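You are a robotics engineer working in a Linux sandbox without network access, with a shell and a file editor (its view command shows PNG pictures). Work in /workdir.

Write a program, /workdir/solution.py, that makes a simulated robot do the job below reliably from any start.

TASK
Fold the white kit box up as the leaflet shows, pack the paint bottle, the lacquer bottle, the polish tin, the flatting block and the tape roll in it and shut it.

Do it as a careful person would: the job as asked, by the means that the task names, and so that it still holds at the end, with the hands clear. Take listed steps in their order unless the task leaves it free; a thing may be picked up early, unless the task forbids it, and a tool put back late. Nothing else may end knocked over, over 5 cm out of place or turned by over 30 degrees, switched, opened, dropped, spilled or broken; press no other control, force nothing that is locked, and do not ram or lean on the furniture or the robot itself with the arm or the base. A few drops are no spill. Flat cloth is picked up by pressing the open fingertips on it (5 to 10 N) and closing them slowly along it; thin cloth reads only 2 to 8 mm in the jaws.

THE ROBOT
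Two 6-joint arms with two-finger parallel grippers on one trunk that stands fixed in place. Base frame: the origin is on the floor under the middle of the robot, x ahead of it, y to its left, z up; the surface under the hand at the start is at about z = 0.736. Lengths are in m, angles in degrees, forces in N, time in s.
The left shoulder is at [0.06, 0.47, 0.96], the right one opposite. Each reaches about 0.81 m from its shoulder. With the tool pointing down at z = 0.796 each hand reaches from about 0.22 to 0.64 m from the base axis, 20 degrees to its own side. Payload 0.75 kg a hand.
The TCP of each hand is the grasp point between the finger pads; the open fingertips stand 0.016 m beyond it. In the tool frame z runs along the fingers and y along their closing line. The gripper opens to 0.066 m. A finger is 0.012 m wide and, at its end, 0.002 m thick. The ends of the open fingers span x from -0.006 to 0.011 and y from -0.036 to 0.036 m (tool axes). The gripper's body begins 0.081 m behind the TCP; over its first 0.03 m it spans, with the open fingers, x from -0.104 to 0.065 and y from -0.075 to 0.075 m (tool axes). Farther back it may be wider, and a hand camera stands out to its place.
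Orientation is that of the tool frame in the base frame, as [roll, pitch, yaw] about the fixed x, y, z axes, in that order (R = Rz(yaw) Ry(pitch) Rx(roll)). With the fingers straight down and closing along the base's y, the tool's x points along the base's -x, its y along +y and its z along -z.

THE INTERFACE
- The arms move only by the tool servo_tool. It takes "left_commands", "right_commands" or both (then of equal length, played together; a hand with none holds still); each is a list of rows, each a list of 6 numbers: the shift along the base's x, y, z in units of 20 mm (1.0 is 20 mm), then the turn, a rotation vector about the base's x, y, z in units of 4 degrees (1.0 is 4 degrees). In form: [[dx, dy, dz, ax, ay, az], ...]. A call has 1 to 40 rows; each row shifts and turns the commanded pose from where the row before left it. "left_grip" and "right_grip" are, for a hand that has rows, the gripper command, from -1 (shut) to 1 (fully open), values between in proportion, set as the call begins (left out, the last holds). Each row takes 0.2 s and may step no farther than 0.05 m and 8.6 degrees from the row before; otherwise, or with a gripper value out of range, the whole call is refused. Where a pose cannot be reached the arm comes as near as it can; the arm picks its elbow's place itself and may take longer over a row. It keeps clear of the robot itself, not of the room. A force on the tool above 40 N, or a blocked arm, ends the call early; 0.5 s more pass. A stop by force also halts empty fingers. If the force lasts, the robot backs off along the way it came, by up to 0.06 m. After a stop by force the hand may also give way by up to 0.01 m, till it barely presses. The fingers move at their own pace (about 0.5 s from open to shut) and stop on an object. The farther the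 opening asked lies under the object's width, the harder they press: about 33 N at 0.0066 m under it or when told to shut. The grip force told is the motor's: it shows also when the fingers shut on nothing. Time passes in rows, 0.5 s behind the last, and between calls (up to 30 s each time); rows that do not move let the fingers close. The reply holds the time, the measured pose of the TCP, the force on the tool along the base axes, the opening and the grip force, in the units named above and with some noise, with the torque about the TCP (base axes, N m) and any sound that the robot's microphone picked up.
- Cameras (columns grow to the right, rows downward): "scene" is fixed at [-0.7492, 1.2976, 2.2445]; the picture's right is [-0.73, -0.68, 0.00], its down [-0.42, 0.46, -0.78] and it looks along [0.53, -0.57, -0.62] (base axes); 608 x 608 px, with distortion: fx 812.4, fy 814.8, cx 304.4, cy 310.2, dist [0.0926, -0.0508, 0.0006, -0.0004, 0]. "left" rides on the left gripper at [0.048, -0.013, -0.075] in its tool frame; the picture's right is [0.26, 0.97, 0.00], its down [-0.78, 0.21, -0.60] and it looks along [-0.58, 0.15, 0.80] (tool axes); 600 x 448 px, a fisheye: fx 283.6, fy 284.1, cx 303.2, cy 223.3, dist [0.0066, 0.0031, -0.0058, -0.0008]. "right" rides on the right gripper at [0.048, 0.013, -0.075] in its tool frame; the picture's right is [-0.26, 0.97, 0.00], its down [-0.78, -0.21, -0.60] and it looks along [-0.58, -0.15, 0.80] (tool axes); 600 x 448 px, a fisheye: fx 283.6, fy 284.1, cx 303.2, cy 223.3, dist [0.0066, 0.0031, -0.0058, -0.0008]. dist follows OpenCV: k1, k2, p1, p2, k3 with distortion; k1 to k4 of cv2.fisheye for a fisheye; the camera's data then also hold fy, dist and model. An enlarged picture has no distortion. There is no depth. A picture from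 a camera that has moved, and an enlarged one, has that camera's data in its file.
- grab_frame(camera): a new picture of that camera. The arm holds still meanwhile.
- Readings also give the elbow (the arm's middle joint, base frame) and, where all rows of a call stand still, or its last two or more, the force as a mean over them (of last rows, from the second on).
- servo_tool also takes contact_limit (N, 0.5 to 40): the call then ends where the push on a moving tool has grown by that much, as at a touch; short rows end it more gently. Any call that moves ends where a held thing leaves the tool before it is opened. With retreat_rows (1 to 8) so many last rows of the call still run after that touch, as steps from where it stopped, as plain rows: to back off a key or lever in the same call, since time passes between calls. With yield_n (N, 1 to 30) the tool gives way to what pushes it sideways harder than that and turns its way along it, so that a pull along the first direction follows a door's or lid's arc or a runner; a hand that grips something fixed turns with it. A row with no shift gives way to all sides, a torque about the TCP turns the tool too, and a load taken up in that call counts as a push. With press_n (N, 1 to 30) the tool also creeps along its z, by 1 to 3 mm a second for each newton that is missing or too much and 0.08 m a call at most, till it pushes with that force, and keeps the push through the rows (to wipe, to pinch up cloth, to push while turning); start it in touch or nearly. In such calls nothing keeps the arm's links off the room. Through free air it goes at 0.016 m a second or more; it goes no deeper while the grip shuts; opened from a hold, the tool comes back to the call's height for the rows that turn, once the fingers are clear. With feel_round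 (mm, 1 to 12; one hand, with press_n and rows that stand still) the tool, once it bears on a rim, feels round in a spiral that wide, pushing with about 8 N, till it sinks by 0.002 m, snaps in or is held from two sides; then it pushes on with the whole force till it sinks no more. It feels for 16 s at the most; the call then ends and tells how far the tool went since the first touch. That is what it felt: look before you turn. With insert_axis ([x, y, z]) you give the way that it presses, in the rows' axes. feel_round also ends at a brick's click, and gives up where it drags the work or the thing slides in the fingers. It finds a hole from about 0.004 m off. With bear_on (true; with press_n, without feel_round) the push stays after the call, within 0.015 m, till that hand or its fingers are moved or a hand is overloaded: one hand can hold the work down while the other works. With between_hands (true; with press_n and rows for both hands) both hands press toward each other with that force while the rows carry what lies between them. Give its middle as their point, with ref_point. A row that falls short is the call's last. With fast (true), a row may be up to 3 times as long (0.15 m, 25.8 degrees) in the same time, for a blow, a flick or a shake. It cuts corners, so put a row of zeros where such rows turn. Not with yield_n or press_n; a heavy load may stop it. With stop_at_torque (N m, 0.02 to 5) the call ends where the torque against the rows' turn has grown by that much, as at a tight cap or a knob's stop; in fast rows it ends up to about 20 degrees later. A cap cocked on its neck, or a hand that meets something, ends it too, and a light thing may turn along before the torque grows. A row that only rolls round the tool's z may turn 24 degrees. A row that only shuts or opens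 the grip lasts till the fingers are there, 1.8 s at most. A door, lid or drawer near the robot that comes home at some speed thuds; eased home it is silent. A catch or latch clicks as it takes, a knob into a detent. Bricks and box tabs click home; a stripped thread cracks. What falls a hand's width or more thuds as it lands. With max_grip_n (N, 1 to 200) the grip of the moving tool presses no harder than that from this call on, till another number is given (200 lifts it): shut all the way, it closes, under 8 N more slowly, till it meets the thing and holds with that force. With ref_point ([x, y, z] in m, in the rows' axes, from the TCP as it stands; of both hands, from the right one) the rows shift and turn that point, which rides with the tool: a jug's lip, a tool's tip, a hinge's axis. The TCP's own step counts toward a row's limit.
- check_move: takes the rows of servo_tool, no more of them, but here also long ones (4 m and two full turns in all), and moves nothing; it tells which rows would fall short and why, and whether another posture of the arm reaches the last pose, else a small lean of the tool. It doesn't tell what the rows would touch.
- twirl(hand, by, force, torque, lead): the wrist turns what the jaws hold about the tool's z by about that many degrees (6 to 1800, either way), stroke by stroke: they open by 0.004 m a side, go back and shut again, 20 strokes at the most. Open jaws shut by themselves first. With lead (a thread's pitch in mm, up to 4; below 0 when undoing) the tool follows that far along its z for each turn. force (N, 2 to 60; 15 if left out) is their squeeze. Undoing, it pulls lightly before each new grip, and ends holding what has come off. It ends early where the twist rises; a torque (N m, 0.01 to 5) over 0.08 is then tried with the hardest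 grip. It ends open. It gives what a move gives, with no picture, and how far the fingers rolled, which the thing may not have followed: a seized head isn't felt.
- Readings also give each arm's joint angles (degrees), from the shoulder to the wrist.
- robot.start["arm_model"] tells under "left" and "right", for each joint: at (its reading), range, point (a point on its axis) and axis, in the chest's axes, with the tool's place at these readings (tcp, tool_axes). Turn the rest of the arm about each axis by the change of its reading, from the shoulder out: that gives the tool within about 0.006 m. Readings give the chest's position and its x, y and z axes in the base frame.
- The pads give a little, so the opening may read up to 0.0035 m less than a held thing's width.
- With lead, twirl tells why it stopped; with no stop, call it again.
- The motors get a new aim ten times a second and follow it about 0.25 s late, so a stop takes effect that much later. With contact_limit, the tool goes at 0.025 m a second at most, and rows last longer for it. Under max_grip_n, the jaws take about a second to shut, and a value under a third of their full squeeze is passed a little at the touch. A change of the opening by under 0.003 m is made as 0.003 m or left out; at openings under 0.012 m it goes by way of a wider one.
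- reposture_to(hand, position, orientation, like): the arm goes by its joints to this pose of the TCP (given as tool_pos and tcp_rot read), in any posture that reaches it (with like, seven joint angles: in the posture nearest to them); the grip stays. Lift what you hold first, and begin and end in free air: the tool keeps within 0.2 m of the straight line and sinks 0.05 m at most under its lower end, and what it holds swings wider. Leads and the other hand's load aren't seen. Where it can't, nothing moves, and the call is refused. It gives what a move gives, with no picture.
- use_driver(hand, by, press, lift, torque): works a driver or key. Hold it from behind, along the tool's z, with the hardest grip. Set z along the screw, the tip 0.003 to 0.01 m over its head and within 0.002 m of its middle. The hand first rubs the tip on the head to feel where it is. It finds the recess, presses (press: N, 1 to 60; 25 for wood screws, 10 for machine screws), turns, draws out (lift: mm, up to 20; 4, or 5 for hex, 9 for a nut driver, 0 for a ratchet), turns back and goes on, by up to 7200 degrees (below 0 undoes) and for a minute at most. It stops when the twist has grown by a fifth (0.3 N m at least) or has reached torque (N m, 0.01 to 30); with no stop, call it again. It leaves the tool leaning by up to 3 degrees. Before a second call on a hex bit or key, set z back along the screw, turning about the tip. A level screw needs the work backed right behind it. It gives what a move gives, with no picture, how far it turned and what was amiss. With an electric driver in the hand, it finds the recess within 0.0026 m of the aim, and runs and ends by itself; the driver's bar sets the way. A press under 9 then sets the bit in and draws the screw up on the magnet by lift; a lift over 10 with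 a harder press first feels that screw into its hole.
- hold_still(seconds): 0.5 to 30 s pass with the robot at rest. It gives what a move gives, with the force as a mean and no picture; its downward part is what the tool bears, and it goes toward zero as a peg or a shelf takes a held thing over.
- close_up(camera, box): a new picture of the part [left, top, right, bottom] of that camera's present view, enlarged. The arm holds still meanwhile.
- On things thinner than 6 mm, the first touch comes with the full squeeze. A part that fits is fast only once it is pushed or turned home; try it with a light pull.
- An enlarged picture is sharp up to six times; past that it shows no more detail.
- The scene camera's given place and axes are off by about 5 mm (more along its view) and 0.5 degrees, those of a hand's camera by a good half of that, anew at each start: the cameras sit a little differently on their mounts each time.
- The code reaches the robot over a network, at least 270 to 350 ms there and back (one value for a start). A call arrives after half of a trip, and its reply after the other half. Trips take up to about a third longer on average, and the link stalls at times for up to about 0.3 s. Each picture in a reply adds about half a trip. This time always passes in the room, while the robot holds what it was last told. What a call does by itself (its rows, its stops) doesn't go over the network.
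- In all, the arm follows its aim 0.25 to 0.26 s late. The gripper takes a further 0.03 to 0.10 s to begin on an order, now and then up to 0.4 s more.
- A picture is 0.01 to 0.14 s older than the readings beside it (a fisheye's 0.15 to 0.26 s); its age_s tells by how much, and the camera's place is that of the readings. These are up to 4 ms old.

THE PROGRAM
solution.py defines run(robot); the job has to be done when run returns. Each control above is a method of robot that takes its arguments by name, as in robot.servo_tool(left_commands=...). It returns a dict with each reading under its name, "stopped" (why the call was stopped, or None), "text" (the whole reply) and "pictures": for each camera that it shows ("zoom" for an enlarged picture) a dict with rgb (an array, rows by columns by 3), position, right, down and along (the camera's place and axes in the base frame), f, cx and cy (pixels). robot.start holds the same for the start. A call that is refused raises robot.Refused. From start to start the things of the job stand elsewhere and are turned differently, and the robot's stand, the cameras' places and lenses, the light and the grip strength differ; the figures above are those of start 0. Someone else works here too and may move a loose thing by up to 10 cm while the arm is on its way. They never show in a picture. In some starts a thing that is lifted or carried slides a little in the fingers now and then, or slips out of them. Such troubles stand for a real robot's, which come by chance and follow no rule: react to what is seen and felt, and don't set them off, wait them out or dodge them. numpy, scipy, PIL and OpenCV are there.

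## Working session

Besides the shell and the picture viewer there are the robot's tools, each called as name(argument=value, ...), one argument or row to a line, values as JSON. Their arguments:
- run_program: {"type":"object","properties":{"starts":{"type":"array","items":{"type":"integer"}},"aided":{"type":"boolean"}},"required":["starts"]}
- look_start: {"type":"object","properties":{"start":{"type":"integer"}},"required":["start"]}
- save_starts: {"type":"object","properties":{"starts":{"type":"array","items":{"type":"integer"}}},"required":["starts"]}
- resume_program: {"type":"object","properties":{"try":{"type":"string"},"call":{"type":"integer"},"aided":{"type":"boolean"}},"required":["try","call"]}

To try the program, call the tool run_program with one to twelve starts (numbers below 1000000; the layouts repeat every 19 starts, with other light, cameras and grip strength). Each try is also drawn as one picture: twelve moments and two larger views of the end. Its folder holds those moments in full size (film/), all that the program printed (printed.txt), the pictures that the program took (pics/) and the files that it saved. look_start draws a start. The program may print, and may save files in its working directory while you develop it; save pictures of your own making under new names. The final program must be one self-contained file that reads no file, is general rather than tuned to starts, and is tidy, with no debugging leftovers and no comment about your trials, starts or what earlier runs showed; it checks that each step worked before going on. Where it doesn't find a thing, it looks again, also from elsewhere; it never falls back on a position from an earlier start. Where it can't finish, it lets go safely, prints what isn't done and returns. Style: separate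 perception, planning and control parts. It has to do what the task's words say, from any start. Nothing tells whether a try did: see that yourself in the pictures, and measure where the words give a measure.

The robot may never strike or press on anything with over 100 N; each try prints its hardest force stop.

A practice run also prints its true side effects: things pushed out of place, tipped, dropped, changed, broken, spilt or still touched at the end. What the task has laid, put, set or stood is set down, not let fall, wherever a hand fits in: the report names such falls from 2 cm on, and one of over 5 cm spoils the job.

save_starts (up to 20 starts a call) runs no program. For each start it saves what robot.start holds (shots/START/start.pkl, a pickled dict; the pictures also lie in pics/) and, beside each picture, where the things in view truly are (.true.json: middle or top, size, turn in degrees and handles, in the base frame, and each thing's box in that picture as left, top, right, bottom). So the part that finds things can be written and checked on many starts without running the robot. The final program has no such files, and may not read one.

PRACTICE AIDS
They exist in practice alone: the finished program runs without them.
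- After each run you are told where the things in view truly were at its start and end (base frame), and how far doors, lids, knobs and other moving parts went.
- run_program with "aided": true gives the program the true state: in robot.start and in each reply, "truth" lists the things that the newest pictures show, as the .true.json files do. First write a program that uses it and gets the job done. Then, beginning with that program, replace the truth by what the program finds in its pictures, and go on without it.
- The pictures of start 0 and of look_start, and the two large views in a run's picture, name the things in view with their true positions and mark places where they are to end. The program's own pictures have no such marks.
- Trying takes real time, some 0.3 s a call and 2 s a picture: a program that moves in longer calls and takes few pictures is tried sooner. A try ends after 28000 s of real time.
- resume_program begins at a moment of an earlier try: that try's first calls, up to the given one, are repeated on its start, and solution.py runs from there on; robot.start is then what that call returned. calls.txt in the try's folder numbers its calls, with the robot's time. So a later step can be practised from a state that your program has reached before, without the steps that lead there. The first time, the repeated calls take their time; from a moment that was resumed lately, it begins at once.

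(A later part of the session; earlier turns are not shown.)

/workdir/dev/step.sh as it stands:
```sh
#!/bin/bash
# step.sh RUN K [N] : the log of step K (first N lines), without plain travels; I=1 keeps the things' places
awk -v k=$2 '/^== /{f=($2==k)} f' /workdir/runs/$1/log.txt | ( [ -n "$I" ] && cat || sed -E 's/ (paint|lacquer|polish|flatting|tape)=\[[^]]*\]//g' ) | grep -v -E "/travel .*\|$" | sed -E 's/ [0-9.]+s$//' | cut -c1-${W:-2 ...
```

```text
truly, at the start (base frame, m): white kit box middle [0.437, -0.071, 0.74], turned 21.0 degrees; paint bottle middle [0.352, -0.311, 0.749], turned -90.0 degrees; white kit box inside top [0.436, -0.07, 0.741], turned 21.0 degrees; lacquer bottle middle [0.406, -0.423, 0.749], turned -58.0 degrees; polish tin middle [0.583, -0.498, 0.748], turned -75.0 degrees; flatting block middle [0.515, 0.483, 0.748], turned 91.0 degrees; tape roll middle [0.422, 0.408, 0.747], turned -64.0 degrees; white kit box left front ear middle [0.362, -0.22, 0.74], turned to -0.0 degrees (shut 90.0, open 0.0); white kit box left side middle [0.322, -0.115, 0.74], turned to 0.0 degrees (shut 90.0, open 0.0); white kit box wall top middle [0.487, -0.203, 0.74], turned to -0.0 degrees (shut 90.0, open 0.0); white kit box front wall middle [0.476, -0.176, 0.74], turned to -0.0 degrees (shut 90.0, open 0.0); white kit box inner wall middle [0.497, -0.23, 0.74], turned to -0.0 degrees (shut 90.0, open 0.0); white kit box left lid wing middle [0.253, 0.097, 0.74], turned to 0.0 degrees (shut 90.0, open 0.0); white kit box left back ear middle [0.283, -0.01, 0.74], turned to 0.0 degrees (shut 90.0, open 0.0); white kit box lid middle [0.359, 0.134, 0.74], turned to -0.0 degrees (shut 90.0, open 0.0); white kit box back wall middle [0.397, 0.034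, 0.74], turned to -0.0 degrees (shut 90.0, open 0.0)
truly, at the end (base frame, m): white kit box wall top middle [0.403, -0.128, 0.791], turned to 77.7 degrees (shut 90.0, open 0.0); white kit box front wall middle [0.403, -0.131, 0.765], turned to 89.6 degrees (shut 90.0, open 0.0); white kit box inner wall middle [0.403, -0.124, 0.767], turned to 101.3 degrees (shut 90.0, open 0.0); white kit box lid middle [0.401, -0.037, 0.789], turned to 93.4 degrees (shut 90.0, open 0.0); white kit box left side middle [0.305, -0.046, 0.765], turned to 89.4 degrees (shut 90.0, open 0.0); white kit box left lid wing middle [0.311, -0.042, 0.769], turned to 95.2 degrees (shut 90.0, open 0.0); white kit box back wall middle [0.399, 0.043, 0.765], turned to 87.6 degrees (shut 90.0, open 0.0); white kit box right side middle [0.498, -0.042, 0.765], turned to 89.4 degrees (shut 90.0, open 0.0)
truly, parts that move: white kit box left front ear turns from 90 (shut) to 0 (open) degrees: -0 at the start, -19.9 to 151.5 on the way, 89.6 at the end; white kit box left side turns from 90 (shut) to 0 (open) degrees: 0 at the start, 0 to 143.2 on the way, 89.4 at the end; white kit box wall top turns from 90 (shut) to 0 (open) degrees: -0 at the start, -0 to 81.1 on the way, 77.7 at the end; white kit box front wall turns from 90 (shut) to 0 (open) degrees: -0 at the start, -0 to 92.6 on the way, 89.6 at the end; white kit box inner wall turns from 90 (shut) to 0 (open) degrees: -0 at the start, -0 to 121.2 on the way, 101.3 at the end; white kit box left lid wing turns from 90 (shut) to 0 (open) degrees: 0 at the start, 0 to 160.4 on the way, 95.2 at the end; white kit box left back ear turns from 90 (shut) to 0 (open) degrees: 0 at the start, -8 to 146.3 on the way, 89.6 at the end; white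 kit box lid turns from 90 (shut) to 0 (open) degrees: -0 at the start, -1.7 to 93.4 on the way, 93.4 at the end

start 39: the program ran to its end; ended at 1187 s after 541 calls; force stops 0; side effects: none; picture: runs/087_start39/film.png
truly, at the start (base frame, m): white kit box middle [0.43, -0.096, 0.738], turned 14.0 degrees; paint bottle middle [0.547, -0.428, 0.748], turned 160.0 degrees; white kit box inside top [0.43, -0.095, 0.74], turned 14.0 degrees; lacquer bottle middle [0.48, -0.359, 0.748], turned 2.0 degrees; polish tin middle [0.674, -0.299, 0.747], turned 50.0 degrees; flatting block middle [0.308, 0.335, 0.747], turned 126.0 degrees; tape roll middle [0.427, 0.452, 0.746], turned 109.0 degrees; white kit box lid middle [0.378, 0.117, 0.738], turned to 0.0 degrees (shut 90.0, open 0.0); white kit box left lid wing middle [0.269, 0.094, 0.738], turned to 0.0 degrees (shut 90.0, open 0.0); white kit box lid flap middle [0.354, 0.216, 0.738], turned to 0.0 degrees (shut 90.0, open 0.0); white kit box left front ear middle [0.338, -0.234, 0.738], turned to -0.0 degrees (shut 90.0, open 0.0); white kit box back wall middle [0.403, 0.013, 0.738], turned to -0.0 degrees (shut 90.0, open 0.0); white kit box front wall middle [0.456, -0.205, 0.738], turned to -0.0 degrees (shut 90.0, open 0.0); white kit box left back ear middle [0.285, -0.016, 0.738], turned to 0.0 degrees (shut 90.0, open 0.0); white kit box left side middle [0.311, -0.125, 0.738], turned to 0.0 degrees (shut 90.0, open 0.0); white kit box wall top middle [0.463, -0.233, 0.738], turned to -0.0 degrees (shut 90.0, open 0.0)
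truly, at the end (base frame, m): white kit box wall top middle [0.41, -0.132, 0.79], turned to 78.3 degrees (shut 90.0, open 0.0); white kit box front wall middle [0.41, -0.136, 0.764], turned to 89.6 degrees (shut 90.0, open 0.0); white kit box inner wall middle [0.41, -0.128, 0.765], turned to 100.7 degrees (shut 90.0, open 0.0); white kit box lid flap middle [0.41, -0.124, 0.768], turned to 87.3 degrees (shut 90.0, open 0.0); white kit box lid middle [0.409, -0.042, 0.789], turned to 92.3 degrees (shut 90.0, open 0.0); white kit box left lid wing middle [0.319, -0.045, 0.77], turned to 95.2 degrees (shut 90.0, open 0.0); white kit box left side middle [0.313, -0.049, 0.764], turned to 89.2 degrees (shut 90.0, open 0.0); white kit box back wall middle [0.409, 0.039, 0.764], turned to 87.6 degrees (shut 90.0, open 0.0); white kit box right side middle [0.506, -0.049, 0.764], turned to 89.2 degrees (shut 90.0, open 0.0)
truly, parts that move: white kit box lid turns from 90 (shut) to 0 (open) degrees: 0 at the start, -2.7 to 92.3 on the way, 92.3 at the end; white kit box left lid wing turns from 90 (shut) to 0 (open) degrees: 0 at the start, 0 to 160.6 on the way, 95.2 at the end; white kit box lid flap turns from 90 (shut) to 0 (open) degrees: 0 at the start, 0 to 101.8 on the way, 87.3 at the end; white kit box left front ear turns from 90 (shut) to 0 (open) degrees: -0 at the start, -21.2 to 149.6 on the way, 89.6 at the end; white kit box back wall turns from 90 (shut) to 0 (open) degrees: -0 at the start, -0.1 to 90.6 on the way, 87.6 at the end; white kit box front wall turns from 90 (shut) to 0 (open) degrees: -0 at the start, -0 to 91.6 on the way, 89.6 at the end; white kit box left back ear turns from 90 (shut) to 0 (open) degrees: 0 at the start, -8.8 to 148.8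 on the way, 89.6 at the end; white kit box left side turns from 90 (shut) to 0 (open) degrees: 0 at the start, 0 to 143.7 on the way, 89.2 at the end

start 40: the program ran to its end; ended at 1194 s after 523 calls; force stops 0; side effects: none; picture: runs/087_start40/film.png
truly, at the start (base frame, m): white kit box middle [0.386, -0.033, 0.736], turned -21.0 degrees; paint bottle middle [0.328, -0.468, 0.745], turned 158.0 degrees; white kit box inside top [0.387, -0.032, 0.737], turned -21.0 degrees; lacquer bottle middle [0.255, -0.353, 0.745], turned 73.0 degrees; polish tin middle [0.405, -0.339, 0.744], turned -3.0 degrees; flatting block middle [0.379, 0.376, 0.744], turned -61.0 degrees; tape roll middle [0.379, 0.499, 0.743], turned -119.0 degrees; white kit box back wall middle [0.426, 0.072, 0.736], turned to -0.0 degrees (shut 90.0, open 0.0); white kit box lid middle [0.463, 0.172, 0.736], turned to 0.0 degrees (shut 90.0, open 0.0); white kit box left back ear middle [0.311, 0.114, 0.736], turned to 0.0 degrees (shut 90.0, open 0.0); white kit box left lid wing middle [0.36, 0.214, 0.736], turned to 0.0 degrees (shut 90.0, open 0.0); white kit box right lid wing middle [0.569, 0.136, 0.736], turned to 0.0 degrees (shut 90.0, open 0.0); white kit box lid flap middle [0.499, 0.268, 0.736], turned to 0.0 degrees (shut 90.0, open 0.0); white kit box right back ear middle [0.54, 0.028, 0.736], turned to 0.0 degrees (shut 90.0, open 0.0); white kit box left side middle [0.272, 0.009, 0.736], turned to 0.0 degrees (shut 90.0, open 0.0); white kit box right side middle [0.501, -0.076, 0.736], turned to 0.0 degrees (shut 90.0, open 0.0)
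truly, at the end (base frame, m): white kit box wall top middle [0.406, -0.138, 0.788], turned to 77.2 degrees (shut 90.0, open 0.0); white kit box front wall middle [0.406, -0.141, 0.761], turned to 89.6 degrees (shut 90.0, open 0.0); white kit box inner wall middle [0.406, -0.134, 0.763], turned to 101.8 degrees (shut 90.0, open 0.0); white kit box lid middle [0.403, -0.05, 0.786], turned to 90.0 degrees (shut 90.0, open 0.0); white kit box left lid wing middle [0.313, -0.056, 0.767], turned to 95.9 degrees (shut 90.0, open 0.0); white kit box left side middle [0.306, -0.057, 0.761], turned to 89.2 degrees (shut 90.0, open 0.0); white kit box back wall middle [0.4, 0.032, 0.761], turned to 90.3 degrees (shut 90.0, open 0.0); white kit box right side middle [0.5, -0.051, 0.761], turned to 89.2 degrees (shut 90.0, open 0.0); parts box middle [0.677, -0.554, 0.794], turned -104.0 degrees
truly, parts that move: white kit box back wall turns from 90 (shut) to 0 (open) degrees: -0 at the start, -0.2 to 90.5 on the way, 90.3 at the end; white kit box lid turns from 90 (shut) to 0 (open) degrees: 0 at the start, -2.3 to 90 on the way, 90 at the end; white kit box left back ear turns from 90 (shut) to 0 (open) degrees: 0 at the start, -7.5 to 148.8 on the way, 89.8 at the end; white kit box left lid wing turns from 90 (shut) to 0 (open) degrees: 0 at the start, 0 to 161.4 on the way, 95.9 at the end; white kit box right lid wing turns from 90 (shut) to 0 (open) degrees: 0 at the start, 0 to 159.1 on the way, 94.5 at the end; white kit box lid flap turns from 90 (shut) to 0 (open) degrees: 0 at the start, 0 to 127.2 on the way, 90.3 at the end; white kit box right back ear turns from 90 (shut) to 0 (open) degrees: 0 at the start, -0.8 to 148.8 on the way, 89.8 at the end; white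 kit box left side turns from 90 (shut) to 0 (open) degrees: 0 at the start, 0 to 143 on the way, 89.2 at the end

start 41: the program ran to its end; ended at 1295 s after 604 calls; force stops 0; side effects: none; picture: runs/087_start41/film.png
truly, at the start (base frame, m): white kit box middle [0.446, 0.1, 0.74], turned -4.0 degrees; paint bottle middle [0.381, -0.228, 0.749], turned 158.0 degrees; white kit box inside top [0.446, 0.102, 0.741], turned -4.0 degrees; lacquer bottle middle [0.485, -0.271, 0.749], turned 11.0 degrees; polish tin middle [0.605, -0.165, 0.748], turned -48.0 degrees; flatting block middle [0.305, 0.55, 0.748], turned -27.0 degrees; tape roll middle [0.417, 0.528, 0.747], turned -5.0 degrees; white kit box left front ear middle [0.317, -0.005, 0.74], turned to -0.0 degrees (shut 90.0, open 0.0); white kit box wall top middle [0.437, -0.041, 0.74], turned to -0.0 degrees (shut 90.0, open 0.0); white kit box inner wall middle [0.435, -0.069, 0.74], turned to -0.0 degrees (shut 90.0, open 0.0); white kit box front wall middle [0.439, -0.012, 0.74], turned to -0.0 degrees (shut 90.0, open 0.0); white kit box left side middle [0.324, 0.108, 0.74], turned to 0.0 degrees (shut 90.0, open 0.0); white kit box lid middle [0.459, 0.319, 0.74], turned to 0.0 degrees (shut 90.0, open 0.0); white kit box lid flap middle [0.466, 0.421, 0.74], turned to 0.0 degrees (shut 90.0, open 0.0); white kit box right front ear middle [0.561, -0.02, 0.74], turned to -0.0 degrees (shut 90.0, open 0.0); white kit box left lid wing middle [0.348, 0.329, 0.74], turned to 0.0 degrees (shut 90.0, open 0.0)
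truly, at the end (base frame, m): white kit box middle [0.409, -0.04, 0.74], turned 0.0 degrees; paint bottle middle [0.35, -0.067, 0.752], turned 90.0 degrees; white kit box inside top [0.409, -0.038, 0.741], turned 0.0 degrees; lacquer bottle middle [0.398, -0.064, 0.752], turned 90.0 degrees; polish tin middle [0.451, -0.068, 0.751], turned 41.0 degrees; flatting block middle [0.45, -0.004, 0.751], turned 90.0 degrees; tape roll middle [0.373, 0.006, 0.75], turned 84.0 degrees; white kit box lid flap middle [0.41, 0.264, 0.811], turned to 47.1 degrees (shut 90.0, open 0.0); white kit box left lid wing middle [0.32, 0.174, 0.792], turned to 97.5 degrees (shut 90.0, open 0.0); white kit box lid middle [0.41, 0.176, 0.772], turned to 0.8 degrees (shut 90.0, open 0.0); white kit box wall top middle [0.409, -0.123, 0.791], turned to 85.6 degrees (shut 90.0, open 0.0); white kit box right lid wing middle [0.499, 0.174, 0.792], turned to 97.8 degrees (shut 90.0, open 0.0); white kit box front wall middle [0.409, -0.126, 0.765], turned to 89.4 degrees (shut 90.0, open 0.0); white kit box inner wall middle [0.409, -0.119, 0.766], turned to 93.6 degrees (shut 90.0, open 0.0); white kit box back wall middle [0.41, 0.072, 0.746], turned to 13.7 degrees (shut 90.0, open 0.0); white kit box left back ear middle [0.341, 0.045, 0.766], turned to 87.3 degrees (shut 90.0, open 0.0)
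truly, parts that move: white kit box left front ear turns from 90 (shut) to 0 (open) degrees: -0 at the start, -18.4 to 150.8 on the way, 89.6 at the end; white kit box wall top turns from 90 (shut) to 0 (open) degrees: -0 at the start, -0 to 89 on the way, 85.6 at the end; white kit box inner wall turns from 90 (shut) to 0 (open) degrees: -0 at the start, -0.1 to 121.6 on the way, 93.6 at the end; white kit box front wall turns from 90 (shut) to 0 (open) degrees: -0 at the start, -0 to 91.7 on the way, 89.4 at the end; white kit box left side turns from 90 (shut) to 0 (open) degrees: 0 at the start, 0 to 142.7 on the way, 88.9 at the end; white kit box lid turns from 90 (shut) to 0 (open) degrees: 0 at the start, 0 to 1.1 on the way, 0.8 at the end; white kit box lid flap turns from 90 (shut) to 0 (open) degrees: 0 at the start, 0 to 96.3 on the way, 47.1 at the end; white kit box right front ear turns from 90 (shut) to 0 (open) degrees: -0 at the start, -11.8 to 151.4 on the way, 89.6 at the end
shut the lid: the lid doesn't stay down
shut the lid: the lid doesn't stay down
shut the lid: the lid doesn't stay down
shut the lid: the lid doesn't stay down
FAILED 21 shut the lid

start 42: the program ran to its end; ended at 1528 s after 646 calls; force stops 0; side effects: none; picture: runs/087_start42/film.png
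truly, at the start (base frame, m): white kit box middle [0.369, -0.116, 0.733], turned 11.0 degrees; paint bottle middle [0.317, -0.388, 0.742], turned -111.0 degrees; white kit box inside top [0.368, -0.114, 0.734], turned 11.0 degrees; lacquer bottle middle [0.304, -0.492, 0.742], turned 40.0 degrees; polish tin middle [0.509, -0.397, 0.741], turned -84.0 degrees; flatting block middle [0.405, 0.342, 0.741], turned -79.0 degrees; tape roll middle [0.384, 0.449, 0.74], turned -152.0 degrees; white kit box lid middle [0.328, 0.1, 0.733], turned to 0.0 degrees (shut 90.0, open 0.0); white kit box back wall middle [0.348, -0.005, 0.733], turned to -0.0 degrees (shut 90.0, open 0.0); white kit box right lid wing middle [0.437, 0.124, 0.733], turned to 0.0 degrees (shut 90.0, open 0.0); white kit box right back ear middle [0.468, 0.017, 0.733], turned to 0.0 degrees (shut 90.0, open 0.0); white kit box left lid wing middle [0.217, 0.082, 0.733], turned to 0.0 degrees (shut 90.0, open 0.0); white kit box left back ear middle [0.228, -0.029, 0.733], turned to 0.0 degrees (shut 90.0, open 0.0); white kit box lid flap middle [0.309, 0.201, 0.733], turned to 0.0 degrees (shut 90.0, open 0.0); white kit box inner wall middle [0.401, -0.282, 0.733], turned to -0.0 degrees (shut 90.0, open 0.0); white kit box wall top middle [0.395, -0.254, 0.733], turned to -0.0 degrees (shut 90.0, open 0.0)
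truly, at the end (base frame, m): white kit box middle [0.43, -0.073, 0.733], turned 5.0 degrees; lacquer bottle middle [0.42, -0.098, 0.745], turned 95.0 degrees; polish tin middle [0.476, -0.098, 0.745], turned -169.0 degrees; flatting block middle [0.469, -0.031, 0.744], turned -84.0 degrees; white kit box wall top middle [0.438, -0.156, 0.785], turned to 78.1 degrees (shut 90.0, open 0.0); white kit box front wall middle [0.438, -0.159, 0.759], turned to 89.6 degrees (shut 90.0, open 0.0); white kit box inner wall middle [0.438, -0.152, 0.76], turned to 100.9 degrees (shut 90.0, open 0.0); white kit box left side middle [0.334, -0.082, 0.759], turned to 89.0 degrees (shut 90.0, open 0.0); white kit box lid flap middle [0.425, -0.018, 0.941], turned to 45.3 degrees (shut 90.0, open 0.0); white kit box lid middle [0.422, 0.022, 0.852], turned to 53.1 degrees (shut 90.0, open 0.0); white kit box left lid wing middle [0.333, -0.006, 0.85], turned to 94.2 degrees (shut 90.0, open 0.0); white kit box right side middle [0.527, -0.064, 0.759], turned to 89.0 degrees (shut 90.0, open 0.0); white kit box back wall middle [0.421, 0.029, 0.753], turned to 52.5 degrees (shut 90.0, open 0.0); white kit box left back ear middle [0.355, 0.005, 0.759], turned to 87.8 degrees (shut 90.0, open 0.0); white kit box right lid wing middle [0.513, 0.011, 0.85], turned to 95.4 degrees (shut 90.0, open 0.0); white kit box right back ear middle [0.491, 0.017, 0.759], turned to 88.7 degrees (shut 90.0, open 0.0)
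truly, parts that move: white kit box lid turns from 90 (shut) to 0 (open) degrees: 0 at the start, -2.2 to 87.1 on the way, 53.1 at the end; white kit box back wall turns from 90 (shut) to 0 (open) degrees: -0 at the start, -0 to 90.6 on the way, 52.5 at the end; white kit box right lid wing turns from 90 (shut) to 0 (open) degrees: 0 at the start, 0 to 162.9 on the way, 95.4 at the end; white kit box right back ear turns from 90 (shut) to 0 (open) degrees: 0 at the start, -7.4 to 150 on the way, 88.7 at the end; white kit box left lid wing turns from 90 (shut) to 0 (open) degrees: 0 at the start, 0 to 160.5 on the way, 94.2 at the end; white kit box left back ear turns from 90 (shut) to 0 (open) degrees: 0 at the start, -7.9 to 146.9 on the way, 87.8 at the end; white kit box lid flap turns from 90 (shut) to 0 (open) degrees: 0 at the start, 0 to 93.5 on the way, 45.3 at the end; white kit box inner wall turns from 90 (shut) to 0 (open) degrees: -0 at the start, -0 to 120.6 on the way, 100.9 at the end
shut the lid: the box isn't seen as expected
shut the lid: the box isn't seen as expected
shut the lid: the box isn't seen as expected
shut the lid: the box isn't seen as expected
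FAILED 21 shut the lid

start 43: the program ran to its end; ended at 1190 s after 528 calls; force stops 0; side effects: none; picture: runs/087_start43/film.png
truly, at the start (base frame, m): white kit box middle [0.435, -0.19, 0.749], turned -11.0 degrees; paint bottle middle [0.242, -0.477, 0.759], turned 154.0 degrees; white kit box inside top [0.435, -0.189, 0.751], turned -11.0 degrees; lacquer bottle middle [0.476, -0.443, 0.759], turned 23.0 degrees; polish tin middle [0.425, -0.591, 0.758], turned -169.0 degrees; flatting block middle [0.481, 0.206, 0.758], turned 172.0 degrees; tape roll middle [0.366, 0.233, 0.757], turned 41.0 degrees; white kit box left back ear middle [0.338, -0.056, 0.749], turned to 0.0 degrees (shut 90.0, open 0.0); white kit box left lid wing middle [0.37, 0.05, 0.749], turned to 0.0 degrees (shut 90.0, open 0.0); white kit box left side middle [0.315, -0.166, 0.749], turned to 0.0 degrees (shut 90.0, open 0.0); white kit box back wall middle [0.457, -0.08, 0.749], turned to -0.0 degrees (shut 90.0, open 0.0); white kit box lid middle [0.479, 0.025, 0.749], turned to 0.0 degrees (shut 90.0, open 0.0); white kit box inner wall middle [0.402, -0.356, 0.749], turned to -0.0 degrees (shut 90.0, open 0.0); white kit box wall top middle [0.407, -0.329, 0.749], turned to -0.0 degrees (shut 90.0, open 0.0); white kit box left front ear middle [0.293, -0.276, 0.749], turned to -0.0 degrees (shut 90.0, open 0.0); white kit box front wall middle [0.413, -0.3, 0.749], turned to -0.0 degrees (shut 90.0, open 0.0)
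truly, at the end (base frame, m): white kit box wall top middle [0.417, -0.131, 0.801], turned to 86.6 degrees (shut 90.0, open 0.0); white kit box front wall middle [0.417, -0.134, 0.775], turned to 89.4 degrees (shut 90.0, open 0.0); white kit box inner wall middle [0.417, -0.127, 0.776], turned to 92.6 degrees (shut 90.0, open 0.0); white kit box lid flap middle [0.416, -0.123, 0.778], turned to 86.8 degrees (shut 90.0, open 0.0); white kit box left side middle [0.315, -0.053, 0.775], turned to 89.3 degrees (shut 90.0, open 0.0); white kit box left lid wing middle [0.321, -0.049, 0.78], turned to 93.7 degrees (shut 90.0, open 0.0); white kit box lid middle [0.411, -0.041, 0.8], turned to 92.9 degrees (shut 90.0, open 0.0); white kit box back wall middle [0.407, 0.04, 0.775], turned to 87.6 degrees (shut 90.0, open 0.0); white kit box right side middle [0.509, -0.042, 0.775], turned to 89.3 degrees (shut 90.0, open 0.0)
truly, parts that move: white kit box left back ear turns from 90 (shut) to 0 (open) degrees: 0 at the start, -12.5 to 148.7 on the way, 89.6 at the end; white kit box left lid wing turns from 90 (shut) to 0 (open) degrees: 0 at the start, 0 to 161 on the way, 93.7 at the end; white kit box left side turns from 90 (shut) to 0 (open) degrees: 0 at the start, 0 to 145.9 on the way, 89.3 at the end; white kit box back wall turns from 90 (shut) to 0 (open) degrees: -0 at the start, -0 to 90.5 on the way, 87.6 at the end; white kit box lid turns from 90 (shut) to 0 (open) degrees: 0 at the start, -2.3 to 92.9 on the way, 92.9 at the end; white kit box inner wall turns from 90 (shut) to 0 (open) degrees: -0 at the start, -0 to 109.4 on the way, 92.6 at the end; white kit box wall top turns from 90 (shut) to 0 (open) degrees: -0 at the start, -0 to 96.8 on the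 way, 86.6 at the end; white kit box left front ear turns from 90 (shut) to 0 (open) degrees: -0 at the start, -27.3 to 150 on the way, 89.6 at the end

start 44: the program ran to its end; ended at 1146 s after 535 calls; force stops 0; side effects: none; picture: runs/087_start44/film.png
truly, at the start (base frame, m): white kit box middle [0.39, -0.05, 0.747], turned 0.0 degrees; paint bottle middle [0.35, -0.336, 0.757], turned -85.0 degrees; white kit box inside top [0.39, -0.048, 0.749], turned 0.0 degrees; lacquer bottle middle [0.384, -0.455, 0.757], turned -91.0 degrees; polish tin middle [0.491, -0.34, 0.756], turned 131.0 degrees; flatting block middle [0.283, 0.336, 0.756], turned -37.0 degrees; tape roll middle [0.444, 0.37, 0.755], turned 100.0 degrees; white kit box back wall middle [0.39, 0.062, 0.747], turned to -0.0 degrees (shut 90.0, open 0.0); white kit box left back ear middle [0.268, 0.062, 0.747], turned to 0.0 degrees (shut 90.0, open 0.0); white kit box lid middle [0.39, 0.169, 0.747], turned to 0.0 degrees (shut 90.0, open 0.0); white kit box left lid wing middle [0.278, 0.172, 0.747], turned to 0.0 degrees (shut 90.0, open 0.0); white kit box left side middle [0.268, -0.05, 0.747], turned to 0.0 degrees (shut 90.0, open 0.0); white kit box wall top middle [0.39, -0.191, 0.747], turned to -0.0 degrees (shut 90.0, open 0.0); white kit box inner wall middle [0.39, -0.22, 0.747], turned to -0.0 degrees (shut 90.0, open 0.0); white kit box front wall middle [0.39, -0.162, 0.747], turned to -0.0 degrees (shut 90.0, open 0.0); white kit box right back ear middle [0.512, 0.062, 0.747], turned to 0.0 degrees (shut 90.0, open 0.0)
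truly, at the end (base frame, m): white kit box middle [0.397, -0.047, 0.747], turned -1.0 degrees; white kit box wall top middle [0.396, -0.131, 0.799], turned to 78.4 degrees (shut 90.0, open 0.0); white kit box front wall middle [0.396, -0.134, 0.773], turned to 89.6 degrees (shut 90.0, open 0.0); white kit box inner wall middle [0.396, -0.127, 0.775], turned to 100.7 degrees (shut 90.0, open 0.0); white kit box lid flap middle [0.396, -0.122, 0.777], turned to 87.1 degrees (shut 90.0, open 0.0); white kit box lid middle [0.397, -0.04, 0.798], turned to 92.6 degrees (shut 90.0, open 0.0); white kit box left lid wing middle [0.307, -0.042, 0.778], turned to 93.8 degrees (shut 90.0, open 0.0); white kit box left side middle [0.301, -0.046, 0.773], turned to 89.3 degrees (shut 90.0, open 0.0); white kit box back wall middle [0.398, 0.041, 0.773], turned to 87.6 degrees (shut 90.0, open 0.0); white kit box right side middle [0.494, -0.048, 0.773], turned to 89.3 degrees (shut 90.0, open 0.0)
truly, parts that move: white kit box back wall turns from 90 (shut) to 0 (open) degrees: -0 at the start, -0 to 90.5 on the way, 87.6 at the end; white kit box left back ear turns from 90 (shut) to 0 (open) degrees: 0 at the start, -7.6 to 147.8 on the way, 89.6 at the end; white kit box lid turns from 90 (shut) to 0 (open) degrees: 0 at the start, -2.5 to 92.6 on the way, 92.6 at the end; white kit box left lid wing turns from 90 (shut) to 0 (open) degrees: 0 at the start, 0 to 158.2 on the way, 93.8 at the end; white kit box left side turns from 90 (shut) to 0 (open) degrees: 0 at the start, 0 to 143 on the way, 89.3 at the end; white kit box wall top turns from 90 (shut) to 0 (open) degrees: -0 at the start, -0 to 82 on the way, 78.4 at the end; white kit box inner wall turns from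 90 (shut) to 0 (open) degrees: -0 at the start, -2.2 to 120.3 on the way, 100.7 at the end; white kit box front wall turns from 90 (shut) to 0 (open) degrees: -0 at the start, -0 to 92.4 on the way, 89.6 at the end

start 46: the program ran to its end; ended at 891 s after 412 calls; force stops 0; side effects: none; picture: runs/087_start46/film.png
truly, at the start (base frame, m): white kit box middle [0.443, 0.04, 0.745], turned 179.0 degrees; paint bottle middle [0.252, -0.272, 0.755], turned 13.0 degrees; white kit box inside top [0.443, 0.039, 0.747], turned 179.0 degrees; lacquer bottle middle [0.508, -0.37, 0.755], turned 93.0 degrees; polish tin middle [0.321, -0.366, 0.754], turned 127.0 degrees; flatting block middle [0.358, 0.351, 0.754], turned -30.0 degrees; tape roll middle [0.528, 0.355, 0.753], turned -81.0 degrees; white kit box right lid wing middle [0.327, -0.18, 0.745], turned to 0.0 degrees (shut 90.0, open 0.0); white kit box lid middle [0.438, -0.179, 0.745], turned to 0.0 degrees (shut 90.0, open 0.0); white kit box lid flap middle [0.436, -0.281, 0.745], turned to 0.0 degrees (shut 90.0, open 0.0); white kit box right back ear middle [0.319, -0.069, 0.745], turned to 0.0 degrees (shut 90.0, open 0.0); white kit box back wall middle [0.441, -0.072, 0.745], turned to -0.0 degrees (shut 90.0, open 0.0); white kit box left lid wing middle [0.55, -0.184, 0.745], turned to 0.0 degrees (shut 90.0, open 0.0); white kit box left back ear middle [0.563, -0.074, 0.745], turned to 0.0 degrees (shut 90.0, open 0.0); white kit box right front ear middle [0.323, 0.155, 0.745], turned to -0.0 degrees (shut 90.0, open 0.0); white kit box right side middle [0.321, 0.043, 0.745], turned to 0.0 degrees (shut 90.0, open 0.0)
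truly, at the end (base frame, m): white kit box middle [0.407, 0.038, 0.745], turned 180.0 degrees; paint bottle middle [0.252, -0.272, 0.755], turned 13.0 degrees; white kit box inside top [0.407, 0.037, 0.747], turned 180.0 degrees; lacquer bottle middle [0.392, 0.004, 0.758], turned 90.0 degrees; polish tin middle [0.45, 0.003, 0.757], turned -143.0 degrees; flatting block middle [0.358, 0.351, 0.754], turned -30.0 degrees; tape roll middle [0.528, 0.355, 0.753], turned -81.0 degrees; white kit box lid flap middle [0.406, -0.256, 0.837], turned to 52.6 degrees (shut 90.0, open 0.0); white kit box right lid wing middle [0.317, -0.17, 0.81], turned to 96.6 degrees (shut 90.0, open 0.0); white kit box lid middle [0.407, -0.173, 0.79], turned to -1.7 degrees (shut 90.0, open 0.0); white kit box left lid wing middle [0.497, -0.17, 0.81], turned to 95.1 degrees (shut 90.0, open 0.0); white kit box wall top middle [0.407, 0.122, 0.797], turned to 79.2 degrees (shut 90.0, open 0.0); white kit box front wall middle [0.407, 0.125, 0.771], turned to 89.5 degrees (shut 90.0, open 0.0); white kit box inner wall middle [0.407, 0.118, 0.772], turned to 99.8 degrees (shut 90.0, open 0.0); white kit box left front ear middle [0.475, 0.122, 0.771], turned to 89.6 degrees (shut 90.0, open 0.0); white kit box back wall middle [0.407, -0.072, 0.754], turned to 20.8 degrees (shut 90.0, open 0.0)
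truly, parts that move: white kit box right lid wing turns from 90 (shut) to 0 (open) degrees: 0 at the start, 0 to 162.3 on the way, 96.6 at the end; white kit box lid turns from 90 (shut) to 0 (open) degrees: 0 at the start, -1.7 to 0.7 on the way, -1.7 at the end; white kit box lid flap turns from 90 (shut) to 0 (open) degrees: 0 at the start, 0 to 96.8 on the way, 52.6 at the end; white kit box right back ear turns from 90 (shut) to 0 (open) degrees: 0 at the start, -8.4 to 146.4 on the way, 87.4 at the end; white kit box back wall turns from 90 (shut) to 0 (open) degrees: -0 at the start, -0.4 to 67.7 on the way, 20.8 at the end; white kit box left lid wing turns from 90 (shut) to 0 (open) degrees: 0 at the start, 0 to 159.5 on the way, 95.1 at the end; white kit box left back ear turns from 90 (shut) to 0 (open) degrees: 0 at the start, -0.8 to 148.9 on the way, 88.6 at the end; white kit box right front ear turns from 90 (shut) to 0 (open) degrees: -0 at the start, -20.8 to 151.4 on the way, 89.6 at the end
pack the paint bottle: the paint bottle is out of reach
pack the paint bottle: the paint bottle is out of reach
pack the paint bottle: the paint bottle is out of reach
pack the paint bottle: the paint bottle is out of reach
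FAILED 17 pack the paint bottle

start 49: the program ran to its end; ended at 1272 s after 590 calls; force stops 0; side effects: none; picture: runs/087_start49/film.png
truly, at the start (base frame, m): white kit box middle [0.401, -0.042, 0.741], turned -19.0 degrees; paint bottle middle [0.304, -0.329, 0.75], turned -17.0 degrees; white kit box inside top [0.402, -0.041, 0.742], turned -19.0 degrees; lacquer bottle middle [0.379, -0.398, 0.75], turned -180.0 degrees; polish tin middle [0.533, -0.254, 0.749], turned 166.0 degrees; flatting block middle [0.344, 0.332, 0.749], turned -81.0 degrees; tape roll middle [0.641, 0.282, 0.748], turned 14.0 degrees; white kit box left back ear middle [0.321, 0.103, 0.741], turned to 0.0 degrees (shut 90.0, open 0.0); white kit box back wall middle [0.437, 0.064, 0.741], turned to -0.0 degrees (shut 90.0, open 0.0); white kit box left side middle [0.285, -0.003, 0.741], turned to 0.0 degrees (shut 90.0, open 0.0); white kit box left lid wing middle [0.366, 0.204, 0.741], turned to 0.0 degrees (shut 90.0, open 0.0); white kit box lid middle [0.471, 0.166, 0.741], turned to 0.0 degrees (shut 90.0, open 0.0); white kit box inner wall middle [0.347, -0.203, 0.741], turned to -0.0 degrees (shut 90.0, open 0.0); white kit box wall top middle [0.356, -0.176, 0.741], turned to -0.0 degrees (shut 90.0, open 0.0); white kit box front wall middle [0.365, -0.149, 0.741], turned to -0.0 degrees (shut 90.0, open 0.0); white kit box right front ear middle [0.481, -0.188, 0.741], turned to -0.0 degrees (shut 90.0, open 0.0)
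truly, at the end (base frame, m): white kit box wall top middle [0.415, -0.135, 0.792], turned to 79.0 degrees (shut 90.0, open 0.0); white kit box front wall middle [0.415, -0.139, 0.766], turned to 89.5 degrees (shut 90.0, open 0.0); white kit box inner wall middle [0.415, -0.132, 0.768], turned to 100.0 degrees (shut 90.0, open 0.0); white kit box lid flap middle [0.415, -0.127, 0.771], turned to 87.4 degrees (shut 90.0, open 0.0); white kit box left side middle [0.317, -0.054, 0.766], turned to 89.2 degrees (shut 90.0, open 0.0); white kit box lid middle [0.413, -0.045, 0.792], turned to 92.3 degrees (shut 90.0, open 0.0); white kit box back wall middle [0.412, 0.036, 0.766], turned to 87.5 degrees (shut 90.0, open 0.0); white kit box right side middle [0.51, -0.05, 0.766], turned to 89.2 degrees (shut 90.0, open 0.0)
truly, parts that move: white kit box left back ear turns from 90 (shut) to 0 (open) degrees: 0 at the start, -8.3 to 146.8 on the way, 89.6 at the end; white kit box back wall turns from 90 (shut) to 0 (open) degrees: -0 at the start, -0.3 to 90.5 on the way, 87.5 at the end; white kit box left side turns from 90 (shut) to 0 (open) degrees: 0 at the start, 0 to 143.3 on the way, 89.2 at the end; white kit box left lid wing turns from 90 (shut) to 0 (open) degrees: 0 at the start, 0 to 158.5 on the way, 94.3 at the end; white kit box lid turns from 90 (shut) to 0 (open) degrees: 0 at the start, -2.2 to 92.3 on the way, 92.3 at the end; white kit box inner wall turns from 90 (shut) to 0 (open) degrees: -0 at the start, -0.1 to 114.2 on the way, 100 at the end; white kit box wall top turns from 90 (shut) to 0 (open) degrees: -0 at the start, -0 to 82.3 on the way, 79 at the end; white kit box front wall turns from 90 (shut) to 0 (open) degrees: -0 at the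 start, -0 to 91.8 on the way, 89.5 at the end
```

```bash
cd /workdir; python3 dev/sum.py 087 | cut -c1-200 | head -70
```

```text
087_start33 t= 1256 pries {'11': 2, '12': 2, '13': 2, '3': 2, '4': 2, '9': 2} | s+=82 s-=82 fe+=90 fe-=90 be+=89 be-=88 | w+=98 w-=96 flap=52 back=20 | back=87 lid=93 flap=87 | pinch 1 press 6
  [21] shut the lid: the lid doesn't stay down
  [21] shut the lid: the lid doesn't stay down
087_start34 t= 1083 pries {'11': 2, '12': 2, '13': 2, '3': 2, '4': 2, '9': 2} | s+=82 s-=82 fe+=89 fe-=90 be+=88 be-=87 | w+=96 w-=94 flap=53 back=21 | back=21 lid=-2 flap=53 | pinch 1 press 4
087_start36 t= 1282 pries {'11': 2, '12': 2, '13': 2, '3': 2, '4': 2, '9': 4} | s+=81 s-=81 fe+=89 fe-=91 be+=89 be-=88 | w+=96 w-=96 flap=52 back=21 | back=88 lid=93 flap=87 | pinch 8 press 2
  [9] lock the front wall: the inner wall isn't in the fingers
087_start37 t= 1186 pries {'11': 2, '12': 2, '13': 2, '3': 2, '4': 2, '9': 2} | s+=81 s-=83 fe+=91 fe-=91 be+=88 be-=88 | w+=98 w-=96 flap=52 back=20 | back=87 lid=93 flap=87 | pinch 3 press 2
  [1] ITEM paint bottle 53 BAD
  [1] ITEM paint bottle 56 BAD
087_start39 t= 1186 pries {'11': 2, '12': 2, '13': 6, '3': 2, '4': 2, '9': 4} | s+=82 s-=83 fe+=89 fe-=90 be+=89 be-=89 | w+=96 w-=96 flap=49 back=21 | back=87 lid=92 flap=88 | pinch 1 press 4
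087_start40 t= 1194 pries {'11': 2, '12': 2, '13': 4, '3': 2, '4': 2, '9': 2} | s+=81 s-=82 fe+=91 fe-=89 be+=89 be-=89 | w+=95 w-=96 flap=51 back=20 | back=91 lid=90 flap=90 | pinch 1 press 4
087_start41 t= 1295 pries {'11': 2, '12': 4, '13': 4, '3': 2, '4': 2, '9': 4} | s+=81 s-=82 fe+=90 fe-=90 be+=90 be-=87 | w+=98 w-=98 flap=47 back=19 | back=14 lid=? flap=47 | pinch 1 press 10
  [21] shut the lid: the lid doesn't stay down
  [21] shut the lid: the lid doesn't stay down
  [21] shut the lid: the lid doesn't stay down
  [21] shut the lid: the lid doesn't stay down
  [21] FAILED 21 shut the lid
087_start42 t= 1528 pries {'11': 2, '12': 2, '13': 4, '3': 2, '4': 2, '9': 2} | s+=82 s-=82 fe+=90 fe-=91 be+=90 be-=88 | w+=97 w-=96 flap=52 back=21 | back=52 lid=53 flap=44 | pinch 1 press 4
  [21] LOOK [511, 512] BAD fit [51 49 49] [412.2 -50.6 0.4] d[-1.8 0.4 -0.6] back=73(52) lid=76(52) 3.3s
  [21] LOOK [511, 512, 514, 515] BAD fit [54 51 50] [412.2 -50.6 0.4] d[-1.8 0.4 -0.6] back=73(52) lid=76(52) 6.4s
  [21] shut the lid: the box isn't seen as expected
  [21] LOOK [518, 519] BAD fit [38 39 39] [412.2 -50.6 0.4] d[-1.8 0.4 -0.6] back=73(52?) lid=76(52?) 3.4s
  [21] LOOK [555, 556] BAD fit [50 45 45] [422.9 -60.4 4.3] d[-2.1 -1.4 0.3] back=79(52) lid=70(52) 3.3s
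  [21] LOOK [555, 556, 558, 559] BAD fit [46 48 18] [422.9 -60.4 4.3] d[-2.1 -1.4 0.3] back=79(52) lid=70(52) 6.2s
  [21] shut the lid: the box isn't seen as expected
  [21] LOOK [562, 563] BAD fit [48 51 49] [422.9 -60.4 4.3] d[-2.1 -1.4 0.3] back=79(52?) lid=70(52?) 3.3s
  [21] LOOK [597, 598] BAD fit [33 40 45] [427.4 -67.3 4.7] d[-1.6 -2.3 0.7] back=91(52) lid=76(53) 3.5s
  [21] LOOK [597, 598, 600, 601] BAD fit [45 46 46] [427.4 -67.3 4.7] d[-1.6 -2.3 0.7] back=91(52) lid=76(53) 6.6s
  [21] shut the lid: the box isn't seen as expected
  [21] LOOK [604, 605] BAD fit [49 48 47] [427.4 -67.3 4.7] d[-1.6 -2.3 0.7] back=91(52?) lid=76(53?) 3.5s
  [21] LOOK [641, 642] BAD fit [49 51 51] [428.5 -74.8 5.9] d[-1.5 -1.8 0.9] back=78(52) lid=72(53) 3.4s
  [21] LOOK [641, 642, 644, 645] BAD fit [52 52 51] [428.5 -74.8 5.9] d[-1.5 -1.8 0.9] back=78(52) lid=72(53) 6.6s
087_start43 t= 1190 pries {'11': 2, '12': 2, '13': 2, '3': 2, '4': 2, '9': 2} | s+=82 s-=84 fe+=90 fe-=90 be+=88 be-=89 | w+=94 w-=96 flap=53 back=21 | back=87 lid=93 flap=87 | pinch 9 press 2
087_start44 t= 1146 pries {'11': 2, '12': 2, '13': 4, '3': 2, '4': 2, '9': 6} | s+=82 s-=82 fe+=88 fe-=90 be+=90 be-=88 | w+=95 w-=94 flap=51 back=21 | back=87 lid=92 flap=87 | pinch 3 press 4
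087_start46 t= 891 pries {'11': 2, '12': 2, '13': 2, '3': 2, '4': 2, '9': 2} | s+=82 s-=82 fe+=90 fe-=90 be+=89 be-=88 | w+=95 w-=97 flap=53 back=20 | back=20 lid=-2 flap=53 | pinch 1 press 4
  [17] pack the paint bottle: the paint bottle is out of reach
  [17] pack the paint bottle: the paint bottle is out of reach
  [17] pack the paint bottle: the paint bottle is out of reach
  [17] pack the paint bottle: the paint bottle is out of reach
  [17] FAILED 17 pack the paint bottle
087_start49 t= 1272 pries {'11': 2, '12': 6, '13': 4, '3': 2, '4': 2, '9': 4} | s+=82 s-=82 fe+=89 fe-=91 be+=90 be-=88 | w+=96 w-=95 flap=48 back=21 | back=87 lid=92 flap=88 | pinch 1 press 4
```

```bash
cd /workdir; for s in 34 41 33; do dev/step.sh 087_start$s 21 | grep LOOK | cut -c1-150 | head -4; done; dev/step.sh 087_start42 21 | cut -c1-190 | head -24; sed -n 1,200p src/b2_see.py | grep -n "def "; sed -n '/^def edge_score/,/^def fit_camera/p' src/b2_see.py
```

```text
LOOK [471, 472] ok fit [65 65 65] [404.1 -41.4 -1.2] d[1.1 -0.4 -0.2] back=92(22) lid=86(-2)
LOOK [477, 478] ok fit [61 61 61] [403.6 -42.3 -0.9] d[0.6 -1.3 0.1] back=92(22) lid=87(-2)
LOOK [566, 567] ok fit [58 58 59] [403.6 -40.8 -0.9] d[-5.4 -0.8 -0.9] back=92(13) lid=86(1)
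LOOK [572, 573] ok fit [71] [403.2 -40.9 -0.2] d[-5.8 -0.9 -0.2] back=13(14) lid=2(1)
LOOK [576, 577] ok fit [58 59 59] [403.6 -40.6 -0.4] d[-5.4 -0.6 -0.4] back=94(13) lid=84(1)
LOOK [582, 583] ok fit [73] [403.1 -40.6 -0.2] d[-5.9 -0.6 -0.2] back=13(14) lid=2(1)
LOOK [521, 522] ok fit [59 59 59] [419.9 -39.8 -0.6] d[-1.1 0.2 -0.6] back=92(21) lid=86(-2)
LOOK [527, 528] ok fit [76] [419.9 -40.6 -0.1] d[-1.1 -0.6 -0.1] back=21(20) lid=-3(-2)
LOOK [532, 533] ok fit [63 63 63] [419.9 -40. -0.8] d[-1.1 -0. -0.8] back=94(21) lid=85(-2)
LOOK [538, 539] ok fit [73] [419.6 -40.3 -0.2] d[-1.4 -0.3 -0.2] back=21(20) lid=-3(-2)
== 21 shut the lid call 477 t=1060
LOOK [479, 480] ok fit [81] [410. -40.6 0.7] d[-2. -3.6 -0.3] back=24(21) lid=-8(-2)
482 shut/fold_lid_over r[-1 -93 32] e[-1 -1 -2] F[-7 -5 5] w60 |
484 shut/fold_lid_over l[0 115 80] e[0 1 -3] F[-10 6 5] w4 | back=70 lid=7
485 shut/fold_lid_over l[0 98 66] e[0 4 -4] F[-8 9 5] w33 | back=88 be-=90 box=[412 -39 1 0]
486 shut/fold_lid_over l[4 73 57] e[4 6 -2] F[-8 13 7] w33 | back=90 lid=51 box=[412 -41 1 0]
487 shut/fold_lid_over r[1 -150 147] e[0 -2 1] F[-1 1 -8] w60 | lid=48 box=[411 -44 1 0]
490 shut/tuck_flap_in l[1 77 56] e[1 3 -3] F[-7 11 6] w34 r[4 -61 99] e[4 -7 -2] F[-9 -14 6] w33 | back=88 lid=78 flap=78
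491 shut/tuck_flap_in l[0 76 55] e[0 3 -3] F[-6 8 4] w34 r[0 -73 59] e[0 0 -1] F[-9 -9 3] w32 | back=91 lid=85 flap=44 be+=93 be-=93
492 inspect/travel r[0 -73 79] e[0 0 -1] F[-1 -2 -7] w32 | lid=78 be+=91 be-=90
493 inspect/travel r[-1 -149 131] e[-1 1 1] F[11 8 -3] w66 | back=86 lid=60 box=[412 -46 1 0]
LOOK [494] ok fit [88] [410. -50.2 1.5] d[-2. -4.2 0.5] back=86(86) lid=60(60)
497 shut/tuck_flap_in l[2 77 55] e[1 3 -4] F[-6 9 5] w34 r[4 -60 99] e[4 -7 -3] F[-10 -14 5] w33 | lid=79 flap=73
498 shut/tuck_flap_in l[2 75 55] e[0 3 -4] F[-6 7 4] w34 r[0 -73 60] e[0 -1 -1] F[-10 -10 4] w32 | back=90 lid=86 flap=44 box=[413 -43 1 0]
499 inspect/travel r[0 -74 80] e[-1 -1 0] F[0 -1 -7] w32 | lid=78
500 inspect/travel r[-1 -149 131] e[-1 1 1] F[11 8 -4] w66 | back=86 lid=61 box=[413 -47 1 0]
LOOK [501] ok fit [86] [411.3 -50.1 0.5] d[-1.7 -3.1 -0.5] back=72(86) lid=75(61)
504 shut/tuck_flap_in l[0 77 55] e[1 3 -4] F[-7 9 5] w34 r[4 -60 100] e[4 -6 -1] F[-9 -13 6] w33 | lid=79 flap=67 box=[414 -45 1 0]
505 shut/tuck_flap_in l[-1 75 55] e[0 3 -4] F[-6 7 4] w34 r[1 -72 61] e[1 0 0] F[-10 -10 2] w32 | back=89 lid=86 flap=44 box=[414 -43 1 0]
506 inspect/travel r[3 -72 81] e[2 1 1] F[1 1 -5] w32 | lid=79 flap=46
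507 inspect/travel r[0 -149 132] e[0 1 2] F[11 8 -3] w66 | back=85 lid=62 box=[414 -47 1 0]
LOOK [508] ok fit [75] [412.2 -50.6 0.4] d[-1.8 -3.6 -0.6] back=73(85) lid=76(62)
509 inspect/travel l[-3 80 157] e[0 0 -1] F[-2 -1 -7] w33 r[1 -145 159] e[2 0 2] F[1 0 -8] w66 | back=55 lid=54 be+=88 be-=88 box=[414 -51 1 0]
510 inspect/travel l[-1 151 128] e[-1 1 -2] F[2 -1 5] w66 r[0 -149 128] e[0 1 -2] F[2 1 5] w66 | back=52 lid=52
3:def disc(radius):
10:    def __init__(self, picture, hand, q):
27:    def eye(self):
30:    def project(self, points, place=None):
39:def sample(image, pixels):
45:def edge_evidence(view, bright, dark):
53:def search_spot(views, box, reach, swing, band):
68:def search_folds(views, box, choices):
70:    def score(candidate):
80:    def __init__(self, view, box, reach, place):
101:    def misses(self, box, place=None):
105:def fit_camera(view, box):
118:def fit_box(views, box, loose):
120:    def changed(values):
123:    def misses(values):
144:    def __init__(self):
149:    def tip(self, hand, q):
154:    def camera(self, view):
157:    def count(self, hand):
160:    def add(self, view, blank, camera, spread):
166:    def unpack(self, values):
170:    def misses(self, values):
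179:    def refit(self):
```

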